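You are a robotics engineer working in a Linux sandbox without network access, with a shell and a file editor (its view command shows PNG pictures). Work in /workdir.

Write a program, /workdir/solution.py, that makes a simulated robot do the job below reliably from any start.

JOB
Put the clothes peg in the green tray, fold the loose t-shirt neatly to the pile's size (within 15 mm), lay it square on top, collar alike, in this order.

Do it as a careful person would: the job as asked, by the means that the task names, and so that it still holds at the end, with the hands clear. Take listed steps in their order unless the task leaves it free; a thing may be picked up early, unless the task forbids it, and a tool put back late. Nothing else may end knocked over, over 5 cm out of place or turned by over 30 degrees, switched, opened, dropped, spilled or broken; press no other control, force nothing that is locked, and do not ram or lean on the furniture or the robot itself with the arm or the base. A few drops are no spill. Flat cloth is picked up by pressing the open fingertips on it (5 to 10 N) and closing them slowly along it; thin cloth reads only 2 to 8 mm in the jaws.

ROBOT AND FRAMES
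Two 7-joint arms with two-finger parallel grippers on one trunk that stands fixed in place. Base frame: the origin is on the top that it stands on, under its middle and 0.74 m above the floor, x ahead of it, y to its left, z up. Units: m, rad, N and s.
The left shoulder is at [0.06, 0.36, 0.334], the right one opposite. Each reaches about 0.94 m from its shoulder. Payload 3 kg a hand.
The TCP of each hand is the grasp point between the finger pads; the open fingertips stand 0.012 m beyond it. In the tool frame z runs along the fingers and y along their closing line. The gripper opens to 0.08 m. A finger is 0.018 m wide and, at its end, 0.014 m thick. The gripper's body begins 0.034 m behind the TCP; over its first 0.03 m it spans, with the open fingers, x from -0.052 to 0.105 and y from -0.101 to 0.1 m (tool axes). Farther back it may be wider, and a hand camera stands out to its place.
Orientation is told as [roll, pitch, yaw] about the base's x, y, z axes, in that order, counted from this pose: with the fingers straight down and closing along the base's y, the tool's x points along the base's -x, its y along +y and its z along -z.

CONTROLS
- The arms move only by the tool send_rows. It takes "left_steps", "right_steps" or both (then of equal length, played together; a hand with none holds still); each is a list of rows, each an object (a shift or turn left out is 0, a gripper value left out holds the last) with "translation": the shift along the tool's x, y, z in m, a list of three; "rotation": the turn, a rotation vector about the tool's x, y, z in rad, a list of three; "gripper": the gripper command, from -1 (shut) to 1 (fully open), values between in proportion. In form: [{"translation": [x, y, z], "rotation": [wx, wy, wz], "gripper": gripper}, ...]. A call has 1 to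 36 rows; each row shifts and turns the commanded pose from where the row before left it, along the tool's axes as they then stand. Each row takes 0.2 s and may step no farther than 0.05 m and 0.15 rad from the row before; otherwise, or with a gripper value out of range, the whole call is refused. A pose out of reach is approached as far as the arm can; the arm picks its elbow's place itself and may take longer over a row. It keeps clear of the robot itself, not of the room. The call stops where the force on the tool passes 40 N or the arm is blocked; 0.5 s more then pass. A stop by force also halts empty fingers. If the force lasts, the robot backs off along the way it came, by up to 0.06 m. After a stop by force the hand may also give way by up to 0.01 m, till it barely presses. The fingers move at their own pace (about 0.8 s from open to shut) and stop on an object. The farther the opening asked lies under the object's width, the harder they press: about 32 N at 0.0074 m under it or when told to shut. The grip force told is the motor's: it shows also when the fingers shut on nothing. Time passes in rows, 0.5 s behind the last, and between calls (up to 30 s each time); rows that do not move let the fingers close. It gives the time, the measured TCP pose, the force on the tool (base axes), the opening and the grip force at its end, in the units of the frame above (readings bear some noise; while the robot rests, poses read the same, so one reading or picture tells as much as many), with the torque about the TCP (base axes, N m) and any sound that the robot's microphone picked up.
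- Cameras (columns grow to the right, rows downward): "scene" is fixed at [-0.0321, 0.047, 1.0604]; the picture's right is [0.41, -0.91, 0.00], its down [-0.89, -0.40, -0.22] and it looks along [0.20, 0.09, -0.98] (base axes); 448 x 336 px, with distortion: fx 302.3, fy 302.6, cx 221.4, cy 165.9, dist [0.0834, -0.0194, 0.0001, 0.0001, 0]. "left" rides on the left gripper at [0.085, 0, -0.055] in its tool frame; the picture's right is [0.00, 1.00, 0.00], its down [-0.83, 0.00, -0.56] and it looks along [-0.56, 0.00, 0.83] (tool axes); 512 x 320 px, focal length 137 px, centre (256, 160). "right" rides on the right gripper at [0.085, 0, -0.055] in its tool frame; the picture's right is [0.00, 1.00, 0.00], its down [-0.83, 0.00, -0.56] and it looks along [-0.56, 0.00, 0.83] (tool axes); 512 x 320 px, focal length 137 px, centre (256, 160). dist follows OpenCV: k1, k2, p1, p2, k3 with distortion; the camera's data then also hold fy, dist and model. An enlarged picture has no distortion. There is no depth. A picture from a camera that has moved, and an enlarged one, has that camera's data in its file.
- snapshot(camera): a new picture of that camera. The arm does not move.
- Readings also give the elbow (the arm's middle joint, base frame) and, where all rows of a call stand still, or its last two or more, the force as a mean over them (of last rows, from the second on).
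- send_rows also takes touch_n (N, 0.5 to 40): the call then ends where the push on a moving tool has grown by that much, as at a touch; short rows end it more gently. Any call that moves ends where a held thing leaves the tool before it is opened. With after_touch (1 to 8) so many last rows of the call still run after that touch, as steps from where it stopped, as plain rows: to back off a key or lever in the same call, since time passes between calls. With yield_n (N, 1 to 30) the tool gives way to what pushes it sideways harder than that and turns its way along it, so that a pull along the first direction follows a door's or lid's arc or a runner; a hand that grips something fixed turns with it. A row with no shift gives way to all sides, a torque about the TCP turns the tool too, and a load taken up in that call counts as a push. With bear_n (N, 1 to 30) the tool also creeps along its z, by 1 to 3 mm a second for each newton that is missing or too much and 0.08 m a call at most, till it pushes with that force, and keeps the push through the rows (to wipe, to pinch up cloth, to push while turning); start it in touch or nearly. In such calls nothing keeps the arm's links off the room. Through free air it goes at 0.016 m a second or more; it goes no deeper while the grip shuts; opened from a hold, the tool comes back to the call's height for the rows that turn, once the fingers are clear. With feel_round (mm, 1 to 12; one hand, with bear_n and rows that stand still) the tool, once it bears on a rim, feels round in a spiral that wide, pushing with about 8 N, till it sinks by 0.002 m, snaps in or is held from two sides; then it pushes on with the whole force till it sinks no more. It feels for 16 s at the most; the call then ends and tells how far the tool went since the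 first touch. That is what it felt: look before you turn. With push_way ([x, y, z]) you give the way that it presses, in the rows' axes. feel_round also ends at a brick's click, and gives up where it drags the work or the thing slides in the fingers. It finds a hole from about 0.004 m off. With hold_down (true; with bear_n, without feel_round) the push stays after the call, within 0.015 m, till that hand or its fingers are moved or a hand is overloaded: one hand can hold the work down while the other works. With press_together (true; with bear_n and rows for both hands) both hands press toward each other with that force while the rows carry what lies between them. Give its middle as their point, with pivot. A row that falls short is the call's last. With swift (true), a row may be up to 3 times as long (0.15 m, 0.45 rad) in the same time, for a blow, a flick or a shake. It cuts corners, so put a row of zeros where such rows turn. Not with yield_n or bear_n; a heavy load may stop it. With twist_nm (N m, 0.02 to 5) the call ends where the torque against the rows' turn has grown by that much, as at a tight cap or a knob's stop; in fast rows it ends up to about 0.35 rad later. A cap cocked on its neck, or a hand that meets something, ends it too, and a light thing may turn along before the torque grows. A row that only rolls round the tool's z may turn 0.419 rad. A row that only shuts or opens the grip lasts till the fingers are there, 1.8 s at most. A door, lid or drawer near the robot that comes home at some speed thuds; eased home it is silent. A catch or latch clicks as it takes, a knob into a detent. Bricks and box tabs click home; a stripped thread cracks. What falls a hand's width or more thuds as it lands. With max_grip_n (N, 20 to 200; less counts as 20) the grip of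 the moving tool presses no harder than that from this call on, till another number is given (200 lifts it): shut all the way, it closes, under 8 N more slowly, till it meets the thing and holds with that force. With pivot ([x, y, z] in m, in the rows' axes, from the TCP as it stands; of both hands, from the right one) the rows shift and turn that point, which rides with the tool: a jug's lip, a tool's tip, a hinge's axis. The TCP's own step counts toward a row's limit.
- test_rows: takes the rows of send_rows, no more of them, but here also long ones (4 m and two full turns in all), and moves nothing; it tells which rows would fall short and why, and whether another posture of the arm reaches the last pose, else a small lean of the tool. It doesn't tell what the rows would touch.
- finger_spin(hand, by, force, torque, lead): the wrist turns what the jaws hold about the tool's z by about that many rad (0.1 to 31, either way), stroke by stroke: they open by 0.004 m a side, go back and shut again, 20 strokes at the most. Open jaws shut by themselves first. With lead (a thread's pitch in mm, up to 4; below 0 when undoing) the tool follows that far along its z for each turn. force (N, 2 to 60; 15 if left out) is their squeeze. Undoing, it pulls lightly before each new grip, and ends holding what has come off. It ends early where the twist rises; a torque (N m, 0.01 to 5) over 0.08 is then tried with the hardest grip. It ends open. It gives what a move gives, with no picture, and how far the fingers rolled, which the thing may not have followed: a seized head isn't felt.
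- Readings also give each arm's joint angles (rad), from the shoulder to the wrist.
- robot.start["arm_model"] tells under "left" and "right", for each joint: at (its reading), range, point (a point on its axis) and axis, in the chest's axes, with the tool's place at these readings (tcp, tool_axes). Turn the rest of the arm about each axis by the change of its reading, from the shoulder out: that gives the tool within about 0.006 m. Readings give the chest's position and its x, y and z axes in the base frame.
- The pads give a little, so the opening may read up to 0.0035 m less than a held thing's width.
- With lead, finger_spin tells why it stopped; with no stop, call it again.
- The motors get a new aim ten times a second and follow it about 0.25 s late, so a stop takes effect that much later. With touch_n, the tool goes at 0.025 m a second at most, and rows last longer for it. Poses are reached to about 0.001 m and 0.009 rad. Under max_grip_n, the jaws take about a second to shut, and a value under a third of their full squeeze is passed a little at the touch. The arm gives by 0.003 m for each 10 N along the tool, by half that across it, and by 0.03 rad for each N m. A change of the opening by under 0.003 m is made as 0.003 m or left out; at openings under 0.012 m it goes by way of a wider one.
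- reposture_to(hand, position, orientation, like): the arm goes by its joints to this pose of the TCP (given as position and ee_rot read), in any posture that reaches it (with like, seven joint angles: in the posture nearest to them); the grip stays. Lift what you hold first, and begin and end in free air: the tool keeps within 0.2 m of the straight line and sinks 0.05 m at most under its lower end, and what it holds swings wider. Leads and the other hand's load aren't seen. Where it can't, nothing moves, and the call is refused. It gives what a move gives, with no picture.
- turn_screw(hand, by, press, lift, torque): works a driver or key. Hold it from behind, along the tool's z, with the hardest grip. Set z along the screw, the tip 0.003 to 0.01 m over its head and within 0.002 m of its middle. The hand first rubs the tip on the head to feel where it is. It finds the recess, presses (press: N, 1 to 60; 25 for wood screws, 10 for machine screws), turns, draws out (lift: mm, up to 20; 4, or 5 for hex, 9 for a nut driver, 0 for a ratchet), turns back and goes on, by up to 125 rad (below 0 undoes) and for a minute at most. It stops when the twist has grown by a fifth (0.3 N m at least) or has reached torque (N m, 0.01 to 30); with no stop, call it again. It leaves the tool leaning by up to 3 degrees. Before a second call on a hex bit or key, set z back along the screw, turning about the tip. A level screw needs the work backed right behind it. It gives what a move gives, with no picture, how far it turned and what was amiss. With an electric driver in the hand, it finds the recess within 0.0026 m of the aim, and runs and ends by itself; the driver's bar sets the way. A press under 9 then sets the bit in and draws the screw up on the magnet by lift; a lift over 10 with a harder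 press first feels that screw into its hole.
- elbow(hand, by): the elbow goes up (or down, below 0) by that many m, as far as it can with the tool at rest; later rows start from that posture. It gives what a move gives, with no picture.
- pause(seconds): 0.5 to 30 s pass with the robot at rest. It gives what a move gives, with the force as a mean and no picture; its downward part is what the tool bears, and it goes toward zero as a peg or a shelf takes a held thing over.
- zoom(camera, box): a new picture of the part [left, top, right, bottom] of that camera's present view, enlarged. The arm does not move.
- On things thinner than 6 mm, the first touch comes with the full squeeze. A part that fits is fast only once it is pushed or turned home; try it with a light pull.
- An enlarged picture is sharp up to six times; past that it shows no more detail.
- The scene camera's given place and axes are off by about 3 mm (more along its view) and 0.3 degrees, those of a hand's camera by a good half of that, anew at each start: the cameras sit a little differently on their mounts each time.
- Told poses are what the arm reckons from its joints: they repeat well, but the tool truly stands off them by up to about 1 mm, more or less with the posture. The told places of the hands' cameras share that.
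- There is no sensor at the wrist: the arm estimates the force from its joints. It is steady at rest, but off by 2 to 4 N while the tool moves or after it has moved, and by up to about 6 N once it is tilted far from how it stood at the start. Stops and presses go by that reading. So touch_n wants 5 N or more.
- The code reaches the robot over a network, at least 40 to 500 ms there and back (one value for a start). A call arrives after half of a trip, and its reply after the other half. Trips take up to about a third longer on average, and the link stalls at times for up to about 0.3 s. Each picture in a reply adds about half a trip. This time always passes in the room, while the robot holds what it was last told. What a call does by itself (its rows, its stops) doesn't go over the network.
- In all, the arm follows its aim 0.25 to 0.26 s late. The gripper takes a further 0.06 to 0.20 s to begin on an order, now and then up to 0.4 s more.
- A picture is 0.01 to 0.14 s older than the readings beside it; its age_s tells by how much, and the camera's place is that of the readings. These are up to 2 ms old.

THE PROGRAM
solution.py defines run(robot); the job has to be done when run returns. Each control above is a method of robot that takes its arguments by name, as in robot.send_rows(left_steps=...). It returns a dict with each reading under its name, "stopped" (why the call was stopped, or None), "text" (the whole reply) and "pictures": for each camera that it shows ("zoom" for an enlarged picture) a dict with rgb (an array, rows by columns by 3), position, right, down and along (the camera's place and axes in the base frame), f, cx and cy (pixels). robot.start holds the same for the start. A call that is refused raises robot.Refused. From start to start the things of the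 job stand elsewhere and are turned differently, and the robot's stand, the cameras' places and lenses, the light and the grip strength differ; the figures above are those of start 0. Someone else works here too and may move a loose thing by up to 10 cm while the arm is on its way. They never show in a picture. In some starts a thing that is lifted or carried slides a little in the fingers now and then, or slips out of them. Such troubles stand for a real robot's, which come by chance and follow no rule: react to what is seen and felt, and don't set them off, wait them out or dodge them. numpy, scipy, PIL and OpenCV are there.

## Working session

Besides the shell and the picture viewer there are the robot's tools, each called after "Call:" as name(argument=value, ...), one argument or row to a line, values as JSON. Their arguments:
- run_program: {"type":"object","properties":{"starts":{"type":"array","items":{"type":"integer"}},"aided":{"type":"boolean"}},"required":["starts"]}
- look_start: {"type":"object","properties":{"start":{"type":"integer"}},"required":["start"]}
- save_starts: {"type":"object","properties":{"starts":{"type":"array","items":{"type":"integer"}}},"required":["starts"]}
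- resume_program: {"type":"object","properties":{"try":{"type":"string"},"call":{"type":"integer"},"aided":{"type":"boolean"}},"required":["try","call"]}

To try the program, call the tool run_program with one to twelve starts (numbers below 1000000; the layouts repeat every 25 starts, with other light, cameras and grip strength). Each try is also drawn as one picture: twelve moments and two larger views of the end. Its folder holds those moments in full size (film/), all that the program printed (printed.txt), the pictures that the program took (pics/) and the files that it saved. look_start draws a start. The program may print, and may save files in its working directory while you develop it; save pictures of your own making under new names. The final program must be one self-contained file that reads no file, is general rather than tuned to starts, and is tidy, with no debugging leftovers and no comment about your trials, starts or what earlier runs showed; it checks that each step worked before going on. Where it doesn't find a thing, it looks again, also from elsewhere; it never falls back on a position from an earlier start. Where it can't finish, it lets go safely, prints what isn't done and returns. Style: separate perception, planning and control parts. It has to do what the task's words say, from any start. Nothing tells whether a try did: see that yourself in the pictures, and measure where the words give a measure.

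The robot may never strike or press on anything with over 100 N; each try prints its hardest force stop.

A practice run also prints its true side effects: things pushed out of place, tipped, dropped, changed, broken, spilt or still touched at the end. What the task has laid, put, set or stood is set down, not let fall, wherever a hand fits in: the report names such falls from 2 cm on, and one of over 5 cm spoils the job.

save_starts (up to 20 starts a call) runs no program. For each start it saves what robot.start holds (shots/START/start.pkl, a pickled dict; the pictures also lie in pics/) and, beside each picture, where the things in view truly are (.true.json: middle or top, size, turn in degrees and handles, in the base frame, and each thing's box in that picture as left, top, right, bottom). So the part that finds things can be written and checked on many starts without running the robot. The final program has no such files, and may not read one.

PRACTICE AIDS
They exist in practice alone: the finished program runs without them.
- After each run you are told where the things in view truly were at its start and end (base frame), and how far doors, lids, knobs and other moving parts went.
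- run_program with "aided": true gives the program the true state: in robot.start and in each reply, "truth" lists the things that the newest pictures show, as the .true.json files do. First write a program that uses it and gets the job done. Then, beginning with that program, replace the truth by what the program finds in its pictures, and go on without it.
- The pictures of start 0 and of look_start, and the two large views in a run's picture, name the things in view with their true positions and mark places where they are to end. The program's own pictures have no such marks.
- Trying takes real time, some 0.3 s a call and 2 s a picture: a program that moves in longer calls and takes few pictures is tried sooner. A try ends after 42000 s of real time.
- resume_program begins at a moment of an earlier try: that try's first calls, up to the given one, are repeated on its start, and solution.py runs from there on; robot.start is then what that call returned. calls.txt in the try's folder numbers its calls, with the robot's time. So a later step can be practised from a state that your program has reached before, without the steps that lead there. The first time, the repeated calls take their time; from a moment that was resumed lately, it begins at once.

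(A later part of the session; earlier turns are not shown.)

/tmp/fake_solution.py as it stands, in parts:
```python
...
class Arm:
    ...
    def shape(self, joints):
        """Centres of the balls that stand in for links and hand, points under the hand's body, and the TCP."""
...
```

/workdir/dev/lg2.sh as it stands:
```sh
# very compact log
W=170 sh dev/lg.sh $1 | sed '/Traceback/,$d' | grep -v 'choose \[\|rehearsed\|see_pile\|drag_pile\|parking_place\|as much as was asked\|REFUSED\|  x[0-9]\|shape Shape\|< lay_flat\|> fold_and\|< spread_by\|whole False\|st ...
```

```bash
cd /workdir; sed -n 288,315p src/50_plan.py; for s in 50 52 53 54 56 57 58 59 60 62 63 65; do echo "== $s"; grep -h 'SCOOP\|final\|restack\|stack_fault\|package_fault\|strip_fault\|STOPPED\|END' runs/052_start$s/log.txt | cut -c1-220; done
```

```text
        At an edge the inner finger thus stands still, so that it does not draw the cloth along."""
        share = np.clip(2 * tool_axes(grip[3:])[:2, 1] @ self.inward, -1, 1)
        angles, sweep = grip[3:] + [share * SCOOP, 0, 0], share * BITE / 2
        return np.r_[grip[:3] - sweep * tool_axes(angles)[:, 1] + [0, 0, tip_rise(grip[4])], angles], sweep

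    def landing_spot(self):
        return np.mean([path[[-1 - self.landing, -1], :2] for path in self.paths.values()], (0, 1))

    def in_full(self):
        """The paths with two more waypoints at each end: free air, where two hands keep well apart, and the approach
        before the hold; the wipe and free air after letting go."""
        paths = {}
        for hand, path in self.paths.items():
            wiped = path[-1] + np.r_[self.wipe[HANDS.index(hand)], 0, 0, 0, 0]
            ends = np.array([raised(end, end[2] + HOVER * (end[2] < HOVER)) for end in (path[0], wiped)])
            if len(self.paths) == 2:
                apart = (path - self.paths[OTHER[hand]])[[0, -1], :2]
                ends[:, :2] += unit(apart) * np.maximum(0.24 - dist(apart, 0), 0)[:, None] / 2
            paths[hand] = np.vstack([ends[0], raised(path[0], min(path[0, 2] + 0.04, ends[0, 2])), path, wiped, ends[1]])
        return paths, [LOW, self.slack[0], *self.slack, self.slack[-1], LOW]


def bar(left, right, z):
    """The line between the two hands: its middle, height, heading from right to left, and half its length."""
    return np.r_[(left + right) / 2, z, math.pi / 2 + wrap(heading(left - right) - math.pi / 2), dist(left, right) / 2]


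def bar_in(frame, along, across, z):
== 50
[45 1m] SCOOP 0.06 0
[52 2m] STOPPED send_rows stopped in row 3 (left hand): the force on the tool changed by as much as was asked; the commanded pose now lies on the row's line, as far along as the tool got
[60 2m] STOPPED send_rows stopped in row 3 (left hand): the force on the tool changed by as much as was asked; the commanded pose now lies on the row's line, as far along as the tool got
[68 2m] STOPPED send_rows stopped in row 3 (left hand): the force on the tool changed by as much as was asked; the commanded pose now lies on the row's line, as far along as the tool got
[76 2m] STOPPED send_rows stopped in row 3 (left hand): the force on the tool changed by as much as was asked; the commanded pose now lies on the row's line, as far along as the tool got
[158 20m] < strip_fault 0.009
[181 26m] < package_fault 0.014
[212 33m]   final [[25, 42], [-33, -53], [42, -32], [24, 12], [120, 3]] rect [[-113, 86], [-123, -83], [110, -87], [112, 102]] 0.085 0.32
[212 33m] < stack_fault 0.033
[215 34m]   final [[25, 42], [-33, -53], [42, -32], [24, 12], [120, 3]] rect [[-113, 86], [-123, -83], [110, -87], [112, 102]] 0.085 0.32
[215 34m] < stack_fault 0.031
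[215 34m] > restack
[238 38m]   final [[37, 38], [24, -80], [36, -20], [47, 20], [122, 16]] rect [[100, 119], [-114, 85], [-111, -83], [111, -84]] 0.076 0.32
[238 38m] < stack_fault 0.023
[250 38m] END
== 52
[47 1m] SCOOP 0.0 1
[55 2m] STOPPED send_rows stopped in row 3 (left hand): the force on the tool changed by as much as was asked; the commanded pose now lies on the row's line, as far along as the tool got
[63 2m] STOPPED send_rows stopped in row 3 (left hand): the force on the tool changed by as much as was asked; the commanded pose now lies on the row's line, as far along as the tool got
[186 34m] < strip_fault 0.004
[205 37m] < package_fault 0.008
[232 42m]   final [[34, 56], [15, -82], [45, -51], [56, 52], [123, -7]] rect [[120, 92], [-114, 99], [-116, -89], [117, -93]] 0.077 0.33
[232 42m] < stack_fault 0.025
[235 42m]   final [[34, 56], [15, -82], [45, -51], [56, 52], [123, -7]] rect [[120, 92], [-114, 99], [-116, -89], [117, -93]] 0.077 0.33
[235 42m] < stack_fault 0.025
[235 42m] > restack
[262 49m]   final [[51, 43], [46, -94], [52, -32], [63, 19], [124, 11]] rect [[100, 115], [-115, 97], [-106, -98], [116, -87]] 0.07 0.36
[262 49m] < stack_fault 0.037
[272 50m] END
== 53
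[37 2m] STOPPED send_rows stopped in row 5 (left hand): the force on the tool changed by as much as was asked; the commanded pose now lies on the row's line, as far along as the tool got
[43 2m] SCOOP 0.06 2
[145 29m] < strip_fault 0.005
[153 31m] STOPPED send_rows stopped in row 5 (left hand): the force on the tool passed its limit at 40 N (the readings are from after the stop); the commanded pose is now the measured one
[164 33m] < package_fault 0.003
[194 39m]   final [[17, 92], [-9, -92], [92, -86], [88, 63], [137, 11]] rect [[-113, 76], [-107, -94], [157, -96], [122, 145]] 0.073 0.4
[194 39m] < stack_fault 0.053
[197 39m]   final [[17, 92], [-9, -92], [92, -86], [88, 63], [137, 11]] rect [[-113, 76], [-107, -94], [157, -96], [122, 145]] 0.073 0.4
[197 39m] < stack_fault 0.059
[197 39m] > restack
[224 45m]   final [[17, 113], [-6, -108], [74, -58], [98, 93], [126, 45]] rect [[93, 173], [-121, 99], [-101, -96], [137, -67]] 0.068 0.4
[224 45m] < stack_fault 0.081
[226 45m] END
== 54
[43 1m] SCOOP 0.0 3
[194 40m] < strip_fault 0.011
[215 42m] < package_fault 0.011
[222 43m] STOPPED send_rows stopped in row 3 (right hand): the force on the tool changed by as much as was asked; the commanded pose now lies on the row's line, as far along as the tool got
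[230 43m] STOPPED send_rows stopped in row 3 (right hand): the force on the tool changed by as much as was asked; the commanded pose now lies on the row's line, as far along as the tool got
[245 44m] STOPPED send_rows stopped in row 3 (right hand): the force on the tool changed by as much as was asked; the commanded pose now lies on the row's line, as far along as the tool got
[371 67m] < strip_fault 0.016
[386 68m] < package_fault 0.005
[393 69m] STOPPED send_rows stopped in row 3 (right hand): the force on the tool changed by as much as was asked; the commanded pose now lies on the row's line, as far along as the tool got
[425 73m]   final [[10, 94], [16, -34], [45, -59], [26, 63], [114, 13]] rect [[91, 118], [-124, 77], [-123, -85], [116, -75]] 0.08 0.32
[425 73m] < stack_fault 0.026
[428 73m]   final [[10, 94], [16, -34], [45, -59], [26, 63], [114, 13]] rect [[91, 118], [-124, 77], [-123, -85], [116, -75]] 0.08 0.32
[428 73m] < stack_fault 0.030
[428 73m] > restack
[432 73m]   final [[10, 94], [16, -34], [45, -59], [26, 63], [114, 13]] rect [[91, 118], [-124, 77], [-123, -85], [116, -75]] 0.08 0.32
[432 73m] < stack_fault 0.030
[514 78m] END
== 56
[38 1m] STOPPED send_rows stopped in row 5 (left hand): the force on the tool changed by as much as was asked; the commanded pose now lies on the row's line, as far along as the tool got
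[45 1m] SCOOP 0.06 4
[52 2m] STOPPED send_rows stopped in row 3 (left hand): the force on the tool changed by as much as was asked; the commanded pose now lies on the row's line, as far along as the tool got
[53 2m] STOPPED send_rows stopped in row 2 (left hand): the force on the tool passed its limit at 40 N (the readings are from after the stop); the commanded pose is now the measured one
[65 2m] STOPPED send_rows stopped in row 3 (left hand): the force on the tool changed by as much as was asked; the commanded pose now lies on the row's line, as far along as the tool got
[66 2m] STOPPED send_rows stopped in row 3 (left hand): the force on the tool passed its limit at 40 N (the readings are from after the stop); the commanded pose is now the measured one
[78 2m] STOPPED send_rows stopped in row 3 (left hand): the force on the tool changed by as much as was asked; the commanded pose now lies on the row's line, as far along as the tool got
[87 3m] STOPPED send_rows stopped in row 3 (left hand): the force on the tool changed by as much as was asked; the commanded pose now lies on the row's line, as far along as the tool got
[173 25m] < strip_fault 0.015
[188 28m] < package_fault 0.007
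[219 35m]   final [[18, 109], [25, -88], [36, -21], [22, 62], [116, 16]] rect [[108, 99], [-121, 84], [-117, -93], [110, -73]] 0.079 0.33
[219 35m] < stack_fault 0.029
[222 35m]   final [[18, 109], [25, -88], [36, -21], [22, 62], [116, 16]] rect [[108, 99], [-121, 84], [-117, -93], [110, -73]] 0.079 0.33
[222 35m] < stack_fault 0.029
[222 35m] > restack
[245 38m]   final [[16, 111], [23, -86], [33, -20], [20, 64], [107, 17]] rect [[99, 101], [-126, 91], [-121, -94], [104, -73]] 0.077 0.32
[245 38m] < stack_fault 0.029
[266 40m] END
== 57
[61 2m] SCOOP 0.0 5
[177 29m] < strip_fault 0.008
[192 32m] < package_fault 0.008
[217 36m]   final [[32, 90], [-7, -88], [93, -122], [100, 77], [136, -7]] rect [[-116, 71], [-103, -97], [110, -152], [116, 141]] 0.076 0.43
[217 36m] < stack_fault 0.073
[220 37m]   final [[32, 90], [-7, -88], [93, -122], [100, 77], [136, -7]] rect [[-116, 71], [-103, -97], [110, -152], [116, 141]] 0.076 0.43
[220 37m] < stack_fault 0.085
[220 37m] > restack
[241 41m]   final [[37, 111], [-8, -94], [43, -123], [70, 100], [139, 14]] rect [[88, 164], [-117, 89], [-6, -158], [91, -124]] 0.069 0.45
[241 41m] < stack_fault 0.111
[243 41m] END
== 58
[65 2m] SCOOP 0.06 6
[210 38m] < strip_fault 0.010
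[225 40m] < package_fault 0.008
[235 41m] STOPPED send_rows stopped in row 4 (right hand): the held thing left the tool; the commanded pose is now the measured one
[354 62m] STOPPED send_rows stopped in row 1 (left hand): the arm was blocked (arm near the other arm); the commanded pose is now the measured one
[400 63m]   final [[54, 576], [358, 529], [389, 193], [-83, 263], [142, 140]] rect [[355, 535], [53, 584], [-83, 263], [398, 199]] 0.022 0.98
[400 63m] < stack_fault 0.017
[400 63m] > restack
[421 64m]   final [[54, 576], [358, 529], [389, 193], [-83, 263], [142, 140]] rect [[355, 535], [53, 584], [-83, 263], [398, 199]] 0.022 0.98
[421 64m] < stack_fault 0.017
[423 64m] END
== 59
[58 2m] STOPPED send_rows stopped in row 4 (left hand): the force on the tool changed by as much as was asked; the commanded pose now lies on the row's line, as far along as the tool got
[65 2m] SCOOP 0.0 7
[73 3m] STOPPED send_rows stopped in row 3 (left hand): the force on the tool changed by as much as was asked; the commanded pose now lies on the row's line, as far along as the tool got
[162 20m] < strip_fault 0.008
[179 23m] < package_fault 0.004
[206 29m]   final [[37, 56], [15, -89], [32, -39], [50, 52], [120, -16]] rect [[115, 81], [-122, 85], [-131, -84], [111, -94]] 0.075 0.33
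[206 29m] < stack_fault 0.028
[210 29m]   final [[37, 56], [15, -89], [32, -39], [50, 52], [120, -16]] rect [[115, 81], [-122, 85], [-131, -84], [111, -94]] 0.075 0.33
[210 29m] < stack_fault 0.028
[210 29m] > restack
[215 29m]   final [[37, 56], [15, -89], [32, -39], [50, 52], [120, -16]] rect [[115, 81], [-122, 85], [-131, -84], [111, -94]] 0.075 0.33
[215 29m] < stack_fault 0.028
[237 31m] END
== 60
[47 1m] SCOOP 0.06 8
[209 46m] < strip_fault 0.013
[224 48m] < package_fault 0.004
[255 55m]   final [[26, 92], [30, -67], [20, -20], [1, 134], [118, -21]] rect [[-102, 103], [-120, -76], [115, -89], [95, 120]] 0.072 0.36
[255 55m] < stack_fault 0.028
[258 55m]   final [[26, 92], [30, -67], [20, -20], [1, 134], [118, -21]] rect [[-102, 103], [-120, -76], [115, -89], [95, 120]] 0.072 0.36
[258 55m] < stack_fault 0.034
[258 55m] > restack
[285 60m]   final [[25, 101], [71, -101], [65, -119], [33, 101], [102, -28]] rect [[-112, 90], [-100, -97], [61, -157], [70, 141]] 0.077 0.37
[285 60m] < stack_fault 0.098
[287 60m] END
== 62
[45 2m] SCOOP 0.0 9
[52 2m] STOPPED send_rows stopped in row 3 (left hand): the force on the tool changed by as much as was asked; the commanded pose now lies on the row's line, as far along as the tool got
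[60 2m] STOPPED send_rows stopped in row 3 (left hand): the force on the tool changed by as much as was asked; the commanded pose now lies on the row's line, as far along as the tool got
[68 2m] STOPPED send_rows stopped in row 3 (left hand): the force on the tool changed by as much as was asked; the commanded pose now lies on the row's line, as far along as the tool got
[179 37m] STOPPED send_rows stopped in row 5 (left hand): the force on the tool passed its limit at 51 N (the readings are from after the stop); the commanded pose is now the measured one
[227 46m] < strip_fault 0.013
[242 47m] < package_fault 0.005
[273 52m]   final [[25, 53], [12, -95], [39, -44], [44, 41], [113, -14]] rect [[98, 88], [-121, 95], [-126, -78], [107, -88]] 0.079 0.31
[273 52m] < stack_fault 0.022
[276 52m]   final [[25, 53], [12, -95], [39, -44], [44, 41], [113, -14]] rect [[98, 88], [-121, 95], [-126, -78], [107, -88]] 0.079 0.31
[276 52m] < stack_fault 0.022
[276 52m] > restack
[280 52m]   final [[25, 53], [12, -95], [39, -44], [44, 41], [113, -14]] rect [[98, 88], [-121, 95], [-126, -78], [107, -88]] 0.079 0.31
[280 52m] < stack_fault 0.022
[290 53m] END
== 63
[40 1m] STOPPED send_rows stopped in row 5 (left hand): the force on the tool changed by as much as was asked; the commanded pose now lies on the row's line, as far along as the tool got
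[47 1m] SCOOP 0.06 10
[55 2m] STOPPED send_rows stopped in row 3 (left hand): the force on the tool changed by as much as was asked; the commanded pose now lies on the row's line, as far along as the tool got
[63 2m] STOPPED send_rows stopped in row 3 (left hand): the force on the tool changed by as much as was asked; the commanded pose now lies on the row's line, as far along as the tool got
[179 35m] STOPPED send_rows stopped in row 3 (left hand): the force on the tool passed its limit at 47 N (the readings are from after the stop); the commanded pose is now the measured one
[228 44m] STOPPED send_rows stopped in row 3 (right hand): the force on the tool passed its limit at 40 N (the readings are from after the stop); the commanded pose is now the measured one
[241 46m] STOPPED send_rows stopped in row 2 (left hand): the force on the tool passed its limit at 48 N (the readings are from after the stop); the commanded pose is now the measured one
[297 53m] < strip_fault 0.007
[314 54m] < package_fault 0.007
[321 55m] STOPPED send_rows stopped in row 3 (left hand): the force on the tool changed by as much as was asked; the commanded pose now lies on the row's line, as far along as the tool got
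[329 55m] STOPPED send_rows stopped in row 3 (left hand): the force on the tool changed by as much as was asked; the commanded pose now lies on the row's line, as far along as the tool got
[357 60m]   final [[26, 53], [8, -80], [41, -49], [39, 43], [118, -4]] rect [[104, 86], [-124, 85], [-118, -95], [134, -46]] 0.077 0.33
[357 60m] < stack_fault 0.032
[360 60m]   final [[26, 53], [8, -80], [41, -49], [39, 43], [118, -4]] rect [[104, 86], [-124, 85], [-118, -95], [134, -46]] 0.077 0.33
[360 60m] < stack_fault 0.034
[360 60m] > restack
[364 60m]   final [[26, 53], [8, -80], [41, -49], [39, 43], [118, -4]] rect [[104, 86], [-124, 85], [-118, -95], [134, -46]] 0.077 0.33
[364 60m] < stack_fault 0.034
[366 60m] END
== 65
[44 1m] SCOOP 0.0 11
[144 27m] < strip_fault 0.008
[160 31m] < package_fault 0.004
[167 31m] STOPPED send_rows stopped in row 3 (right hand): the force on the tool changed by as much as was asked; the commanded pose now lies on the row's line, as far along as the tool got
[199 37m]   final [[12, 101], [-28, -117], [18, -52], [84, 84], [105, -78]] rect [[-117, 77], [-125, -79], [61, -143], [108, 110]] 0.084 0.38
[199 37m] < stack_fault 0.039
[202 37m]   final [[12, 101], [-28, -117], [18, -52], [84, 84], [105, -78]] rect [[-117, 77], [-125, -79], [61, -143], [108, 110]] 0.084 0.38
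[202 37m] < stack_fault 0.051
[202 37m] > restack
[229 44m]   final [[18, 122], [59, -101], [79, -81], [66, 97], [110, -76]] rect [[-118, 86], [-106, -93], [55, -173], [86, 123]] 0.073 0.39
[229 44m] < stack_fault 0.087
[263 46m] END
```

```bash
cd /workdir; cat dev/raw.py; for s in 50 52 56 59 62 63; do echo $s; ls runs/052_start$s/pics | tail -42 | tr '\n' ' ' | sed 's/[0-9a-z_]*\.json//g; s/\.png//g; s/  */ /g'; echo; done
```

```text
import sys,glob,cv2,numpy as np
T=[]
for a in sys.argv[1:]:
    r,s,n=a.split(':'); f=glob.glob(f'/workdir/runs/{r}_start{s}/pics/{int(n):03d}_*.png')[0]; im=cv2.imread(f); k=480/max(im.shape[:2]); im=cv2.resize(im,None,fx=k,fy=k,interpolation=cv2.INTER_AREA); c=np.zeros((480,480,3),'u1'); c[:im.shape[0],:im.shape[1]]=im; cv2.putText(c,a,(3,14),0,0.5,(0,0,0),1); T.append(c)
W=min(4,len(T)); T+=[T[0]*0]*(-len(T)%W)
cv2.imwrite('/tmp/t.png',np.vstack([np.hstack(T[i:i+W]) for i in range(0,len(T),W)]))
50
 237_zoom 239_left 240_right 241_scene 242_zoom 248_left 249_zoom 251_left 252_zoom 261_left 262_right 263_scene 264_zoom 266_left 267_right 268_scene 269_zoom 275_left 276_zoom 288_left 289_zoom 
52
 262_zoom 264_left 265_right 266_scene 267_zoom 273_left 274_zoom 276_left 277_zoom 290_left 291_right 292_scene 293_zoom 295_left 296_right 297_scene 298_zoom 304_left 305_zoom 314_left 315_zoom 
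56
 249_right 250_scene 251_zoom 257_left 258_zoom 260_left 261_zoom 270_left 271_right 272_scene 273_zoom 275_left 276_right 277_scene 278_zoom 284_left 285_zoom 296_left 297_zoom 306_left 307_zoom 
59
 212_zoom 216_left 217_zoom 226_left 227_right 228_scene 229_zoom 231_left 232_right 233_scene 234_zoom 240_left 241_zoom 244_left 245_zoom 250_left 251_zoom 262_left 263_zoom 273_left 274_zoom 
62
 266_zoom 282_left 283_zoom 286_left 287_zoom 300_left 301_right 302_scene 303_zoom 305_left 306_right 307_scene 308_zoom 314_left 315_zoom 317_left 318_zoom 321_left 322_zoom 332_left 333_zoom 
63
 362_zoom 365_left 366_zoom 374_left 375_zoom 382_left 383_zoom 392_left 393_right 394_scene 395_zoom 397_left 398_right 399_scene 400_zoom 406_left 407_zoom 409_left 410_zoom 413_left 414_zoom 
```

```bash
cd /workdir; cat src/30_cloth.py
```

```text
# ================================================================ perception: the loose shirt

BODY_WIDTH, SHIRT_LENGTH, UNFURLED_AREA, LARGEST_FOLD = 0.318, 0.43, 0.087, (0.231, 0.189)
Corner = collections.namedtuple("Corner", "point inward angle")


def hidden_by(box, view, picture, z):
    """The part of a top view at height z that a box covers in the picture."""
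    eye = np.asarray(picture["position"])
    corners = np.vstack([eye[:2] + (box.corners() - eye[:2]) * (eye[2] - z) / (eye[2] - h) for h in (0, box.height)])
    cells = (view.area.local(corners) + view.area.size / 2) / view.step
    mask = np.zeros(view.seen.shape, "u1")
    return cv2.fillConvexPoly(mask, cv2.convexHull(cells[:, ::-1].round().astype("i4")), 1) > 0


def find_cloth(picture, spot, room, z=0.004):
    """The largest patch of cloth on the table that is not the pile, or None."""
    view = TopView(picture, around(spot, 0.96), z)
    hidden = view.grown(hidden_by(room.pile, view, picture, z) | hidden_by(room.tray, view, picture, z), 0.008)
    plain = (view.warmth > CLOTH_WARMTH) & ~hidden & (room.table.gap(view.points) < 0.012)
    blobs = view.blobs(view.opened(view.closed(plain, 0.004), 0.003), 0.004)
    return Cloth(view, blobs[0], plain) if blobs else None


class Cloth:
    """The outline of a patch of cloth, running anticlockwise, and what can be told from it."""

    def __init__(self, view, mask, plain):
        self.area, self.step = view.area, view.step
        self.outline = ndimage.gaussian_filter1d(view.outline(mask), 1.0, axis=0, mode="wrap")
        self.centre, self.size = view.points[mask].mean(0), mask.sum() * view.step ** 2
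        if (left_of(self.outline - self.centre) * np.roll(self.outline - self.centre, -1, 0)).sum() < 0:
            self.outline = self.outline[::-1]
        self.whole = not (view.grown(mask, 0.006) & ~view.seen).any()
        self.shows_print = (view.opened(mask & ~plain, 0.004).sum() * view.step ** 2) > 3e-4
        self.depths = (ndimage.distance_transform_edt(mask) - ndimage.distance_transform_edt(~mask)).astype("f4") * view.step

    def depth(self, points):
        """How far points lie inside the outline; below 0 outside."""
        cells = (self.area.local(points) + self.area.size / 2) / self.step
        return ndimage.map_coordinates(self.depths, cells.reshape(-1, 2).T, order=1, mode="nearest").reshape(cells.shape[:-1])

    def farthest(self, way):
        return self.outline[np.argmax(self.outline @ way)]

    def corners(self, widest=2.45):
        span = round(0.03 / self.step)
        before, after = (np.roll(self.outline, shift, 0) - self.outline for shift in (span, -span))
        angles = (heading(before) - heading(after)) % (2 * math.pi)
        sharpest = (angles == ndimage.minimum_filter1d(angles, span + 1, mode="wrap")) & (angles < widest)
        return [Corner(self.outline[i], direction(heading(after[i]) + angles[i] / 2), angles[i]) for i in np.flatnonzero(sharpest)]

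    def hem(self):
        """The two corners between which a straight edge of the body's width runs, with square sides; or None."""
        found = []
        for a, b in itertools.permutations([corner.point for corner in self.corners()], 2):
            side = np.linspace(0.02, 0.17, 10)[:, None] * unit(left_of(b - a))
            misfit = np.abs(self.depth(np.vstack([np.linspace(a, b, 20), a + side, b + side]))).mean()
            if 0.8 < dist(a, b) / BODY_WIDTH < 1.1 and misfit < 0.014 and self.size > UNFURLED_AREA:
                found.append((misfit, a, b))
        return min(found, key=lambda option: option[0])[1:] if found else None


class Shape:
    """An outline measured along an axis that runs from the hem toward the collar; across is to its left."""

    def __init__(self, outline, origin, angle):
        self.outline, self.frame = outline, Box(origin, angle, (0, 0))
        self.along, self.across = self.frame.local(outline).T

    def at(self, along, across):
        return self.frame.world([along, across])

    def edge(self, side, low, high):
        """Where one long edge lies across the axis, at even steps between two places along it."""
        near = np.abs(self.along - np.linspace(low, high, 9)[:, None]) < 0.004
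        return side * np.where(near, side * self.across, 0).max(1)

    def middle(self, low, high):
        return (self.edge(1, low, high) + self.edge(-1, low, high)) / 2

    def width(self, low, high):
        return self.edge(1, low, high) - self.edge(-1, low, high)

    def end(self, side, low, high):
        """Where one end lies along the axis, at even steps between two places across it."""
        near = np.abs(self.across - np.linspace(low, high, 9)[:, None]) < 0.004
        return side * np.where(near, side * self.along, -1).max(1)

    def neck(self, side=1):
        """The middle between the two tips of the collar at one end, along and across."""
        tips = [np.argmax(np.where(np.abs(self.across - 0.055 * sign) < 0.04,
                                   side * self.along + 0.2 * sign * self.across, -1)) for sign in (1, -1)]
        return self.along[tips].mean(), self.across[tips].mean()

    def centred(self, low, high):
        """The same cloth, measured along the middle between its long edges and from its near end on."""
        slope, offset = np.polyfit(np.linspace(low, high, 9), self.middle(low, high), 1)
        turned = Shape(self.outline, self.at(0, offset), self.frame.angle + math.atan(slope))
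        return Shape(self.outline, turned.at(np.median(turned.end(-1, -0.07, 0.07)), 0), turned.frame.angle)


def spread_shape(cloth, hem):
    shape = Shape(cloth.outline, (hem[0] + hem[1]) / 2, heading(hem[1] - hem[0]) + math.pi / 2).centred(0.03, 0.21)
    along, across = shape.neck()
    return Shape(cloth.outline, shape.frame.centre, shape.frame.angle + np.clip(across / max(along, 0.2), -0.05, 0.05))


def lies_flat(shape, tolerance):
    """Whether the body shows its full width and length, straight, with the shoulders out."""
    length, off_middle = shape.neck()
    sides = [np.abs(side * shape.edge(side, 0.03, 0.2) - BODY_WIDTH / 2).mean() for side in (1, -1)]
    shoulders = [side * shape.edge(side, 0.27, 0.34).mean() for side in (1, -1)]
    return (abs(length - SHIRT_LENGTH) < 1.5 * tolerance and abs(off_middle) < tolerance and max(sides) < tolerance
            and min(shoulders) > BODY_WIDTH / 2 - tolerance and shape.width(0.03, 0.2).mean() > BODY_WIDTH - 0.8 * tolerance)


def strip_fault(strip, width):
    """By how much (m) a shirt with its sides folded in misses the width, straight edges or a collar in the middle."""
    length, off_middle = strip.neck()
    upper = strip.width(0.22, length - 0.05)
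    return max(np.ptp(strip.across) - width, width - 0.004 - upper.mean(), width + 0.006 - np.ptp(strip.across),
               0.8 * abs(off_middle), 0.5 * abs(length - SHIRT_LENGTH))


def package_fault(package, length, width):
    """By how much (m) a folded shirt is too wide, has its fold askew or has its hem stand out past the collar."""
    return max(np.ptp(package.across) - width - 0.004, 0.7 * np.ptp(package.end(-1, -0.07, 0.07)),
               package.along.max() - length - 0.015)


def stack_fault(picture, pile):
    """By how much (m) the shirt on the pile stands out over its edges or has its print off the middle."""
    view = TopView(picture, around(pile.centre, 0.5, pile.angle), pile.height + 0.014)
    plain = view.warmth > CLOTH_WARMTH
    blob = nearest_blob(view, view.blobs(view.opened(plain, 0.003), 0.01), pile.centre)
    prints = [] if blob is None else view.blobs(view.opened(blob & ~plain, 0.008), 0.0015)
    if not prints:
        return 1.0
    over = (np.abs(view.local[blob]) - pile.size / 2).max()
    misfit = np.abs(np.ptp(view.local[blob], axis=0) - pile.size).max()
    return max(over, misfit, 0.7 * abs(view.local[prints[0]][:, 1].mean()))


def fresh_corners(cloth, tried):
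    """The corners, first those that are sharp and far from some points."""
    return sorted(cloth.corners(2.7), key=lambda corner: 0.02 * corner.angle - dist(tried, corner.point).min())


def corners_near(cloth, points):
    """The corners that lie close to some points, or None."""
    found = [min((corner.point for corner in cloth.corners(2.7)), key=functools.partial(dist, point)) for point in points]
    return found if dist(found, points).max() < 0.05 else None


def outer_corners(cloth, shape):
    """The corners of a laid-out shirt that stand farthest out toward its sleeves."""
    return [max(cloth.corners(2.7), key=lambda corner: shape.frame.local(corner.point) @ [0.45, side]) for side in (1, -1)]


def tail_corner(cloth, drawn):
    """The last tip of cloth that has been drawn out in a direction."""
    tip = cloth.farthest(-drawn)
    corners = [corner for corner in cloth.corners(2.3) if (corner.point - tip) @ drawn < 0.025]
    return min(corners, key=lambda corner: corner.angle * 0.02 + corner.point @ drawn, default=Corner(tip, drawn, math.pi))


def sleeve_tips(cloth, held):
    """For a shirt that was laid down by two points across its body: the deepest corner and the held one far from it."""
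    corners = cloth.corners(2.7)
    down = unit(left_of(held[1] - held[0]))
    down = down * np.sign((cloth.centre - held[0]) @ down)
    anchor = max(held, key=lambda point: dist(point, cloth.farthest(down)))
    way = down + 0.8 * unit(sum(held) - 2 * anchor)
    near = min(corners, key=lambda corner: dist(corner.point, anchor) + 0.01 * corner.angle)
    deep = [corner for corner in corners if (corner.point - anchor) @ down > 0.12] or corners
    return near, max(deep, key=lambda corner: corner.point @ way - 0.02 * corner.angle)
```

```bash
cd /workdir/dev; python3 raw.py 052:50:249 052:52:274 052:56:258 052:59:241 052:62:315 052:63:407 052:50:252 052:52:277 052:56:261 052:59:245 052:62:318 052:63:410
```

```text
(no output)
```

View /tmp/t.png

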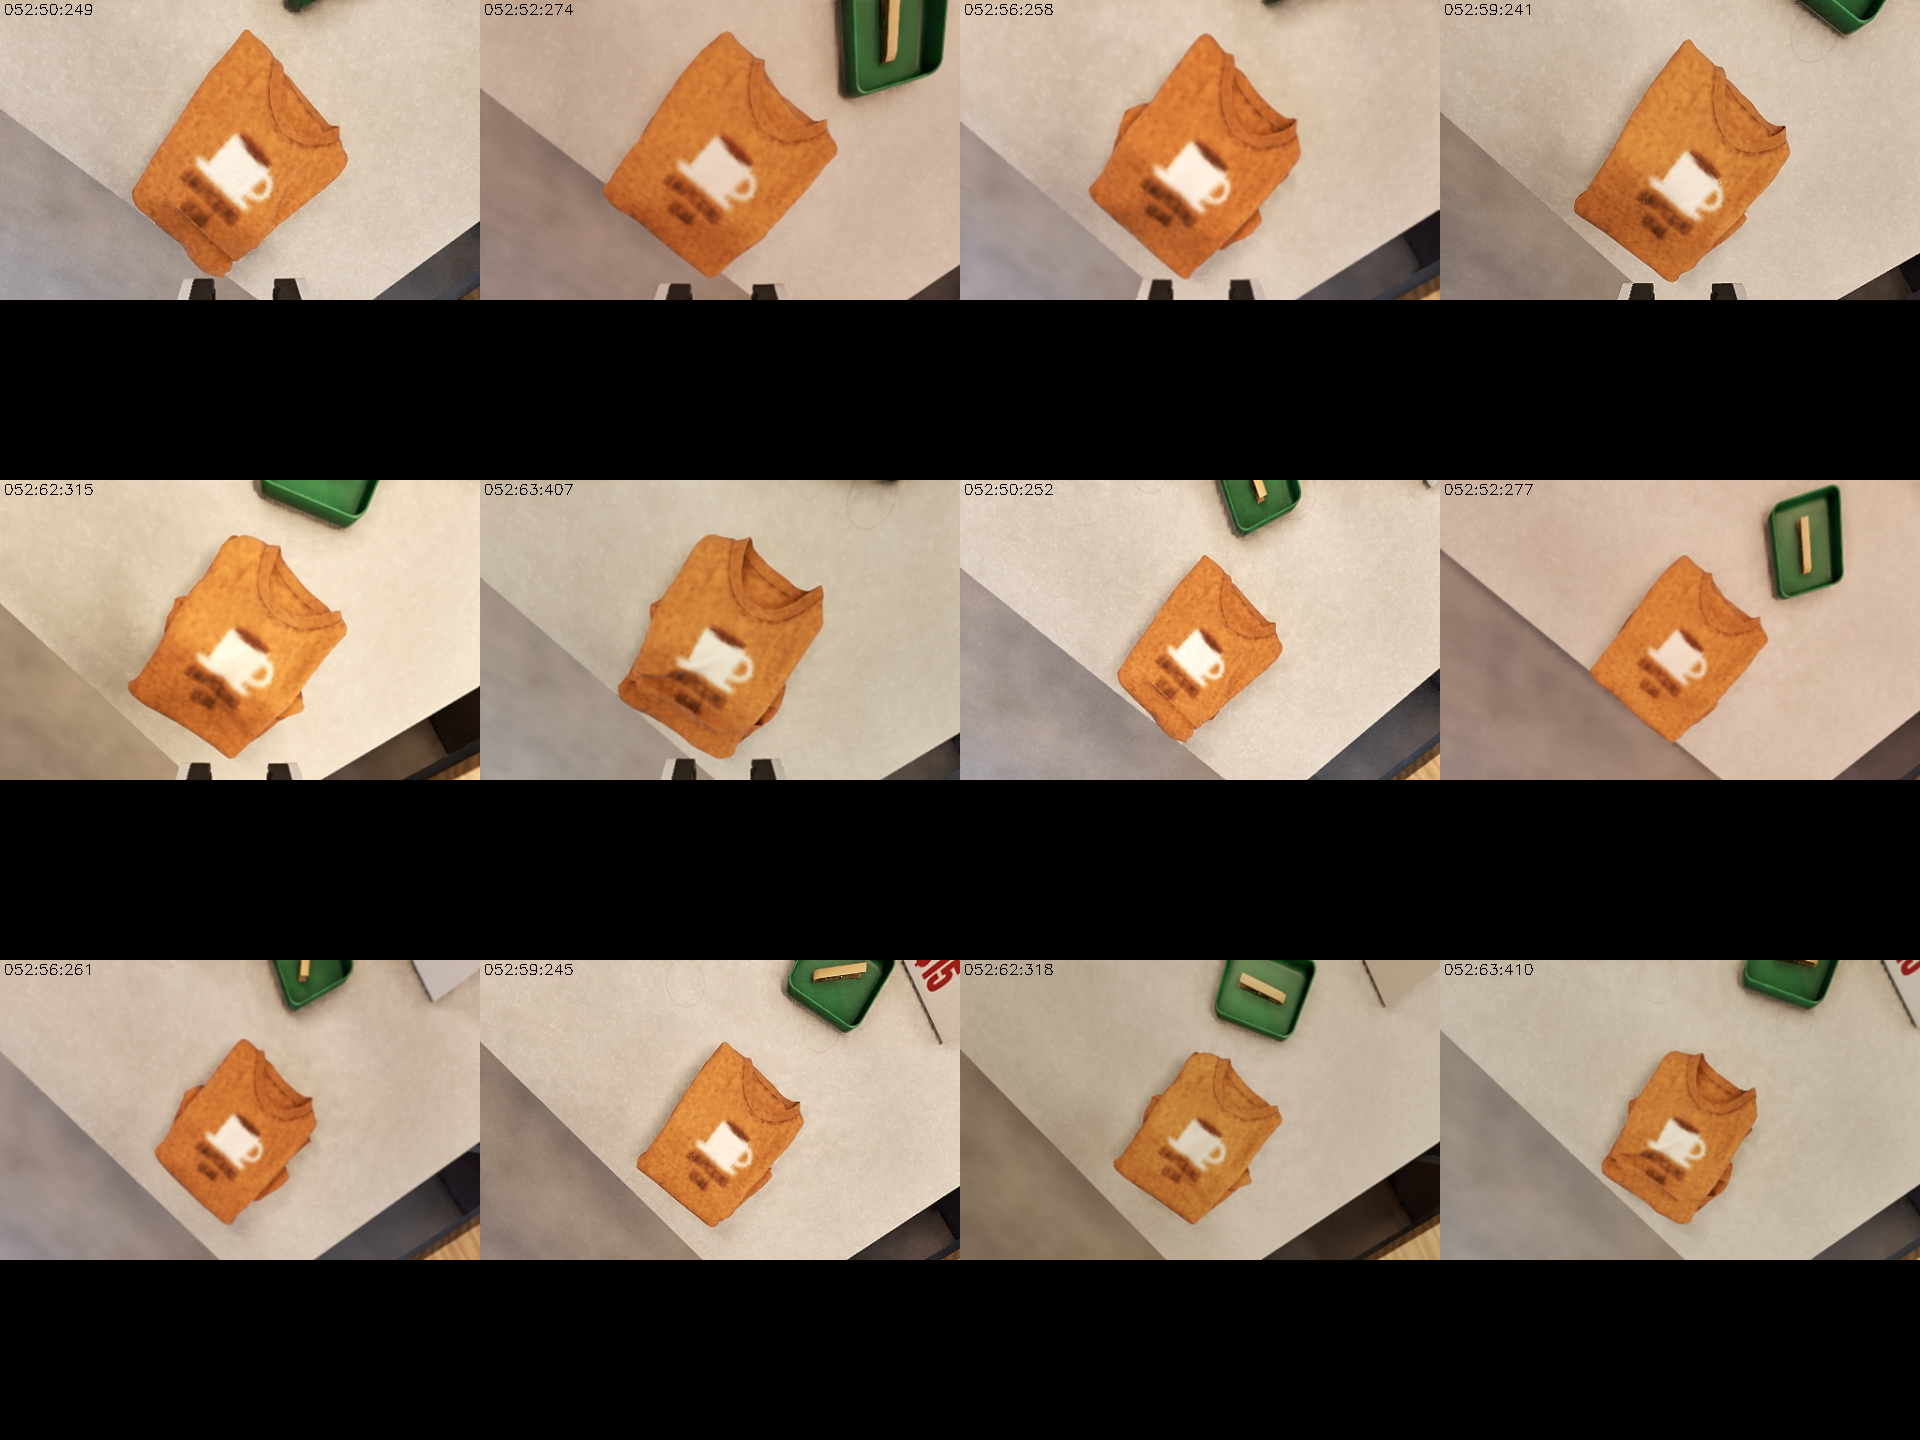

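```bash
cd /workdir; for s in 50 52 54 56 59 62 63; do echo "== $s"; tac runs/052_start$s/log.txt | sed '1,/> restack/d' | sed '/> fold_and_stack/q' | tac | grep 'shape\|truth\|shut\|final' | sed 's/Shape(Box([^)]*))//; s/\] *\[/][/g; s/  */ /g' | cut -c1-260 | sed '$d'; done
```

```text
== 50
[133 16m] shut {'left': '26/5N', 'right': '32/4N'}
[143 18m] shape neck [435 2] ends [-3 -4 -4 -4 -7][423 430 421 427 427] edges [ 93 97 99 100 101 101 102 100 97][-156 -157 -157 -157 -157 -168 -219 -203 -137]
[143 18m] truth [[-1, -161], [16, 36], [328, 30], [308, -216], [423, -2]] rect [[-1, -161], [359, -191], [418, 87], [-2, 87]] 0.043 0.75
[148 18m] shut {'left': '40/5N', 'right': '42/3N'}
[158 20m] shape neck [432 0] ends [-5 -1 -2 -2 -7][421 426 419 424 423] edges [89 93 95 98 98 98 99 97 95][-85 -87 -88 -87 -87 -85 -84 -86 -82]
[158 20m] truth [[2, -23], [15, 32], [332, 38], [302, 9], [423, -3]] rect [[0, -85], [418, -81], [417, 86], [-3, 85]] 0.04 0.53
[163 21m] shut {'left': '22/2N', 'right': '36/4N'}
[167 21m] shut {'left': '0/3N'}
[171 23m] shut {'left': '12/2N'}
[181 26m] shape neck [428 -10] ends [197 191 187 184 180][424 418 415 428 415] edges [ 0 0 0 0 90 88 90 87 84][ 0 0 0 0 -92 -92 -93 -95 -92]
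[181 26m] truth [[383, -29], [320, 17], [331, 31], [301, 0], [419, -14]] rect [[205, -91], [414, -92], [415, 75], [183, 84]] 0.057 0.29
[190 27m] shut {'left': '32/13N', 'right': '79/4N'}
[194 29m] shut {'left': '72/13N'}
[212 33m] final [[25, 42], [-33, -53], [42, -32], [24, 12], [120, 3]] rect [[-113, 86], [-123, -83], [110, -87], [112, 102]] 0.085 0.32
== 52
[157 29m] shut {'left': '34/12N', 'right': '23/2N'}
[161 30m] shut {'right': '23/4N'}
[171 32m] shape neck [429 5] ends [-1 -3 0 -7 -8][417 427 421 423 422] edges [100 100 100 99 96 96 94 89 84][-161 -157 -157 -158 -159 -163 -201 -195 -152]
[171 32m] truth [[4, -162], [-3, 40], [314, 43], [318, -168], [424, 5]] rect [[4, -162], [365, -189], [435, 55], [6, 93]] 0.04 0.73
[176 33m] shut {'left': '47/1N', 'right': '38/7N'}
[186 34m] shape neck [429 0] ends [-5 -2 1 -7 -6][418 424 419 425 417] edges [98 98 98 97 94 93 90 85 78][-87 -90 -94 -94 -93 -92 -93 -95 -94]
[186 34m] truth [[6, -26], [-2, 39], [320, 50], [326, -54], [424, 0]] rect [[-1, -87], [410, -96], [437, 51], [7, 93]] 0.045 0.53
[194 35m] shut {'left': '29/7N', 'right': '27/8N'}
[205 37m] shape neck [425 5] ends [189 188 186 187 189][413 425 417 419 417] edges [ 0 0 0 0 101 98 94 90 83][ 0 0 0 0 -100 -97 -95 -93 -88]
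[205 37m] truth [[367, -25], [372, 31], [321, 53], [333, -52], [423, 6]] rect [[199, -97], [412, -90], [433, 56], [198, 96]] 0.043 0.29
[214 38m] shut {'left': '61/10N', 'right': '61/4N'}
[232 42m] final [[34, 56], [15, -82], [45, -51], [56, 52], [123, -7]] rect [[120, 92], [-114, 99], [-116, -89], [117, -93]] 0.077 0.33
== 54
[346 64m] shut {'left': '26/4N', 'right': '32/10N'}
[356 65m] shape neck [421 5] ends [-11 -10 -9 -10 -8][405 416 406 415 416] edges [87 90 91 91 91 92 92 93 91][-151 -156 -158 -160 -162 -173 -190 -191 -140]
[356 65m] truth [[-19, -149], [2, 29], [333, 62], [287, -187], [405, 6]] rect [[358, -174], [408, 88], [-4, 80], [-19, -149]] 0.038 0.71
[361 66m] shut {'left': '26/3N', 'right': '41/6N'}
[371 67m] shape neck [419 -2] ends [-10 -17 -7 -8 -6][403 410 404 418 413] edges [84 87 88 88 89 90 88 89 87][-89 -88 -87 -86 -85 -83 -83 -79 -87]
[371 67m] truth [[-12, -32], [2, 28], [333, 60], [294, -25], [405, 1]] rect [[-8, -89], [395, -84], [407, 86], [-4, 79]] 0.038 0.5
[376 67m] shut {'left': '49/6N', 'right': '38/7N'}
[386 68m] shape neck [421 -7] ends [193 190 188 190 191][408 411 409 424 414] edges [ 0 0 0 0 87 84 84 84 82][ 0 0 0 0 -85 -84 -85 -86 -90]
[386 68m] truth [[379, -45], [369, 38], [340, 60], [310, -26], [411, -2]] rect [[197, -84], [399, -86], [413, 84], [196, 87]] 0.048 0.27
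[403 69m] shut {'left': '32/7N', 'right': '81/3N'}
[407 70m] shut {'left': '29/4N'}
[425 73m] final [[10, 94], [16, -34], [45, -59], [26, 63], [114, 13]] rect [[91, 118], [-124, 77], [-123, -85], [116, -75]] 0.08 0.32
== 56
[144 19m] shut {'left': '24/2N', 'right': '42/2N'}
[148 20m] shut {'left': '24/4N'}
[158 22m] shape neck [428 -1] ends [ -3 -5 -6 -9 -10][418 421 415 422 419] edges [92 92 92 92 91 90 86 85 83][-152 -155 -156 -156 -157 -156 -171 -178 -134]
[158 22m] truth [[-5, -159], [9, 50], [310, 34], [280, -163], [420, 0]] rect [[-5, -159], [358, -167], [416, 77], [-11, 86]] 0.037 0.7
[163 23m] shut {'left': '49/2N', 'right': '53/5N'}
[173 25m] shape neck [427 -8] ends [-2 -4 -3 -4 -4][420 417 415 427 413] edges [86 86 86 86 85 83 80 77 75][-83 -81 -86 -90 -92 -91 -90 -89 -90]
[173 25m] truth [[-2, -42], [12, 44], [312, 26], [281, -53], [420, -9]] rect [[0, -86], [415, -89], [419, 68], [-7, 80]] 0.037 0.5
[178 26m] shut {'left': '38/6N', 'right': '53/2N'}
[188 28m] shape neck [426 3] ends [205 201 197 196 196][416 422 414 420 416] edges [ 0 0 0 0 89 89 86 84 83][ 0 0 0 0 -81 -93 -86 -86 -81]
[188 28m] truth [[395, -36], [376, 31], [312, 26], [299, -50], [420, 2]] rect [[207, -86], [417, -80], [417, 79], [201, 89]] 0.058 0.27
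[197 29m] shut {'left': '35/6N', 'right': '46/5N'}
[201 31m] shut {'left': '73/10N'}
[219 35m] final [[18, 109], [25, -88], [36, -21], [22, 62], [116, 16]] rect [[108, 99], [-121, 84], [-117, -93], [110, -73]] 0.079 0.33
== 59
[137 17m] shut {'left': '27/4N', 'right': '44/5N'}
[147 19m] shape neck [432 -2] ends [-5 -6 -7 -8 -9][420 429 420 429 422] edges [102 101 98 93 90 87 85 83 79][-153 -153 -155 -156 -157 -179 -194 -190 -142]
[147 19m] truth [[-3, -153], [2, 45], [323, 29], [326, -150], [422, -5]] rect [[-3, -153], [360, -191], [417, 73], [-1, 98]] 0.037 0.73
[152 19m] shut {'left': '31/4N', 'right': '34/4N'}
[162 20m] shape neck [429 -9] ends [-9 -6 -6 -5 -8][421 422 419 431 416] edges [95 95 92 87 84 82 79 77 73][ -86 -89 -94 -97 -98 -96 -97 -99 -102]
[162 20m] truth [[1, -37], [2, 39], [326, 25], [319, -65], [422, -12]] rect [[-2, -87], [405, -104], [419, 68], [-1, 93]] 0.036 0.51
[168 21m] shut {'left': '37/6N', 'right': '44/8N'}
[179 23m] shape neck [430 8] ends [198 195 192 194 196][417 431 419 423 422] edges [ 0 0 0 0 92 92 90 90 87][ 0 0 0 0 -101 -98 -94 -89 -85]
[179 23m] truth [[374, -30], [377, 31], [336, 39], [331, -54], [423, 5]] rect [[200, 87], [207, -99], [413, -88], [416, 83]] 0.05 0.29
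[188 24m] shut {'left': '88/14N', 'right': '88/5N'}
[206 29m] final [[37, 56], [15, -89], [32, -39], [50, 52], [120, -16]] rect [[115, 81], [-122, 85], [-131, -84], [111, -94]] 0.075 0.33
== 62
[198 41m] shut {'left': '39/3N', 'right': '46/6N'}
[208 43m] shape neck [428 -2] ends [-4 -2 -1 -2 -3][415 416 415 428 402] edges [87 91 90 88 85 81 76 73 69][-152 -154 -156 -157 -158 -171 -188 -198 -140]
[208 43m] truth [[1, -152], [16, 46], [332, 15], [303, -177], [417, -2]] rect [[2, 83], [1, -152], [345, -194], [437, 48]] 0.041 0.69
[213 43m] shut {'left': '25/3N', 'right': '80/4N'}
[217 44m] shut {'left': '25/5N'}
[227 46m] shape neck [424 -7] ends [-2 -2 -2 -2 -3][412 412 413 429 374] edges [82 85 85 84 83 78 75 71 65][-100 -99 -99 -99 -99 -98 -96 -95 -103]
[227 46m] truth [[2, -43], [14, 41], [332, 13], [306, -50], [417, -5]] rect [[0, 78], [10, -104], [404, -83], [423, 61]] 0.041 0.51
[232 46m] shut {'left': '28/8N', 'right': '30/5N'}
[242 47m] shape neck [420 9] ends [186 185 186 187 189][401 414 408 415 420] edges [ 0 0 0 0 99 98 94 89 78][ 0 0 0 0 -91 -89 -85 -94 -89]
[242 47m] truth [[369, -35], [363, 38], [330, 25], [310, -36], [414, 9]] rect [[192, 96], [190, -90], [403, -70], [418, 76]] 0.052 0.28
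[251 48m] shut {'left': '37/11N', 'right': '69/5N'}
[255 49m] shut {'left': '62/8N'}
[273 52m] final [[25, 53], [12, -95], [39, -44], [44, 41], [113, -14]] rect [[98, 88], [-121, 95], [-126, -78], [107, -88]] 0.079 0.31
== 63
[272 50m] shut {'left': '26/5N', 'right': '34/6N'}
[282 51m] shape neck [413 1] ends [-6 -6 -5 -5 -3][402 411 405 412 402] edges [101 105 103 100 96 94 91 88 91][-146 -150 -153 -154 -153 -163 -183 -190 -153]
[282 51m] truth [[-9, -140], [-4, 61], [303, 57], [327, -164], [407, 4]] rect [[-15, -149], [344, -186], [393, 80], [1, 95]] 0.037 0.71
[287 52m] shut {'left': '37/3N', 'right': '44/7N'}
[297 53m] shape neck [412 -2] ends [-9 -5 -3 -5 -1][401 407 403 411 399] edges [100 102 102 97 92 90 87 84 85][-81 -83 -89 -94 -96 -96 -95 -93 -90]
[297 53m] truth [[-10, -13], [-2, 61], [305, 52], [307, -50], [408, -4]] rect [[-7, -80], [395, -91], [394, 75], [3, 95]] 0.038 0.52
[303 53m] shut {'left': '30/8N', 'right': '34/4N'}
[314 54m] shape neck [415 6] ends [187 185 181 179 189][405 416 407 411 403] edges [ 0 0 0 0 92 93 90 94 93][ 0 0 0 0 -103 -99 -94 -93 -82]
[314 54m] truth [[360, -36], [329, 60], [307, 52], [317, -46], [411, 5]] rect [[192, 90], [193, -103], [403, -84], [381, 94]] 0.056 0.29
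[339 56m] shut {'left': '60/16N', 'right': '48/5N'}
[357 60m] final [[26, 53], [8, -80], [41, -49], [39, 43], [118, -4]] rect [[104, 86], [-124, 85], [-118, -95], [134, -46]] 0.077 0.33
```

```bash
cd /workdir/dev; cat > raw.py <<'E'
import sys,glob,cv2,os,numpy as np
T=[]; S=int(os.environ.get('S',480)); H=S*5//8
for a in sys.argv[1:]:
    r,s,ns=a.split(':')
    for n in ns.split(','):
        f=glob.glob(f'/workdir/runs/{r}_start{s}/pics/{int(n):03d}_*.png')[0]; im=cv2.imread(f); k=min(S/im.shape[1],H/im.shape[0]); im=cv2.resize(im,None,fx=k,fy=k,interpolation=cv2.INTER_AREA)[:H,:S]; c=np.zeros((H,S,3),'u1'); c[:im.shape[0],:im.shape[1]]=im; cv2.putText(c,f'{s}:{n}',(3,14),0,0.5,(0,0,0),1); T.append(c)
W=min(int(os.environ.get('W',4)),len(T)); T+=[T[0]*0]*(-len(T)%W)
cv2.imwrite('/tmp/t.png',np.vstack([np.hstack(T[i:i+W]) for i in range(0,len(T),W)]))
E
python3 raw.py 052:52:259,260,262,267 052:56:243,244,246,251 052:62:300,301,303,308 052:63:392,393,395,400
```

```text
(no output)
```

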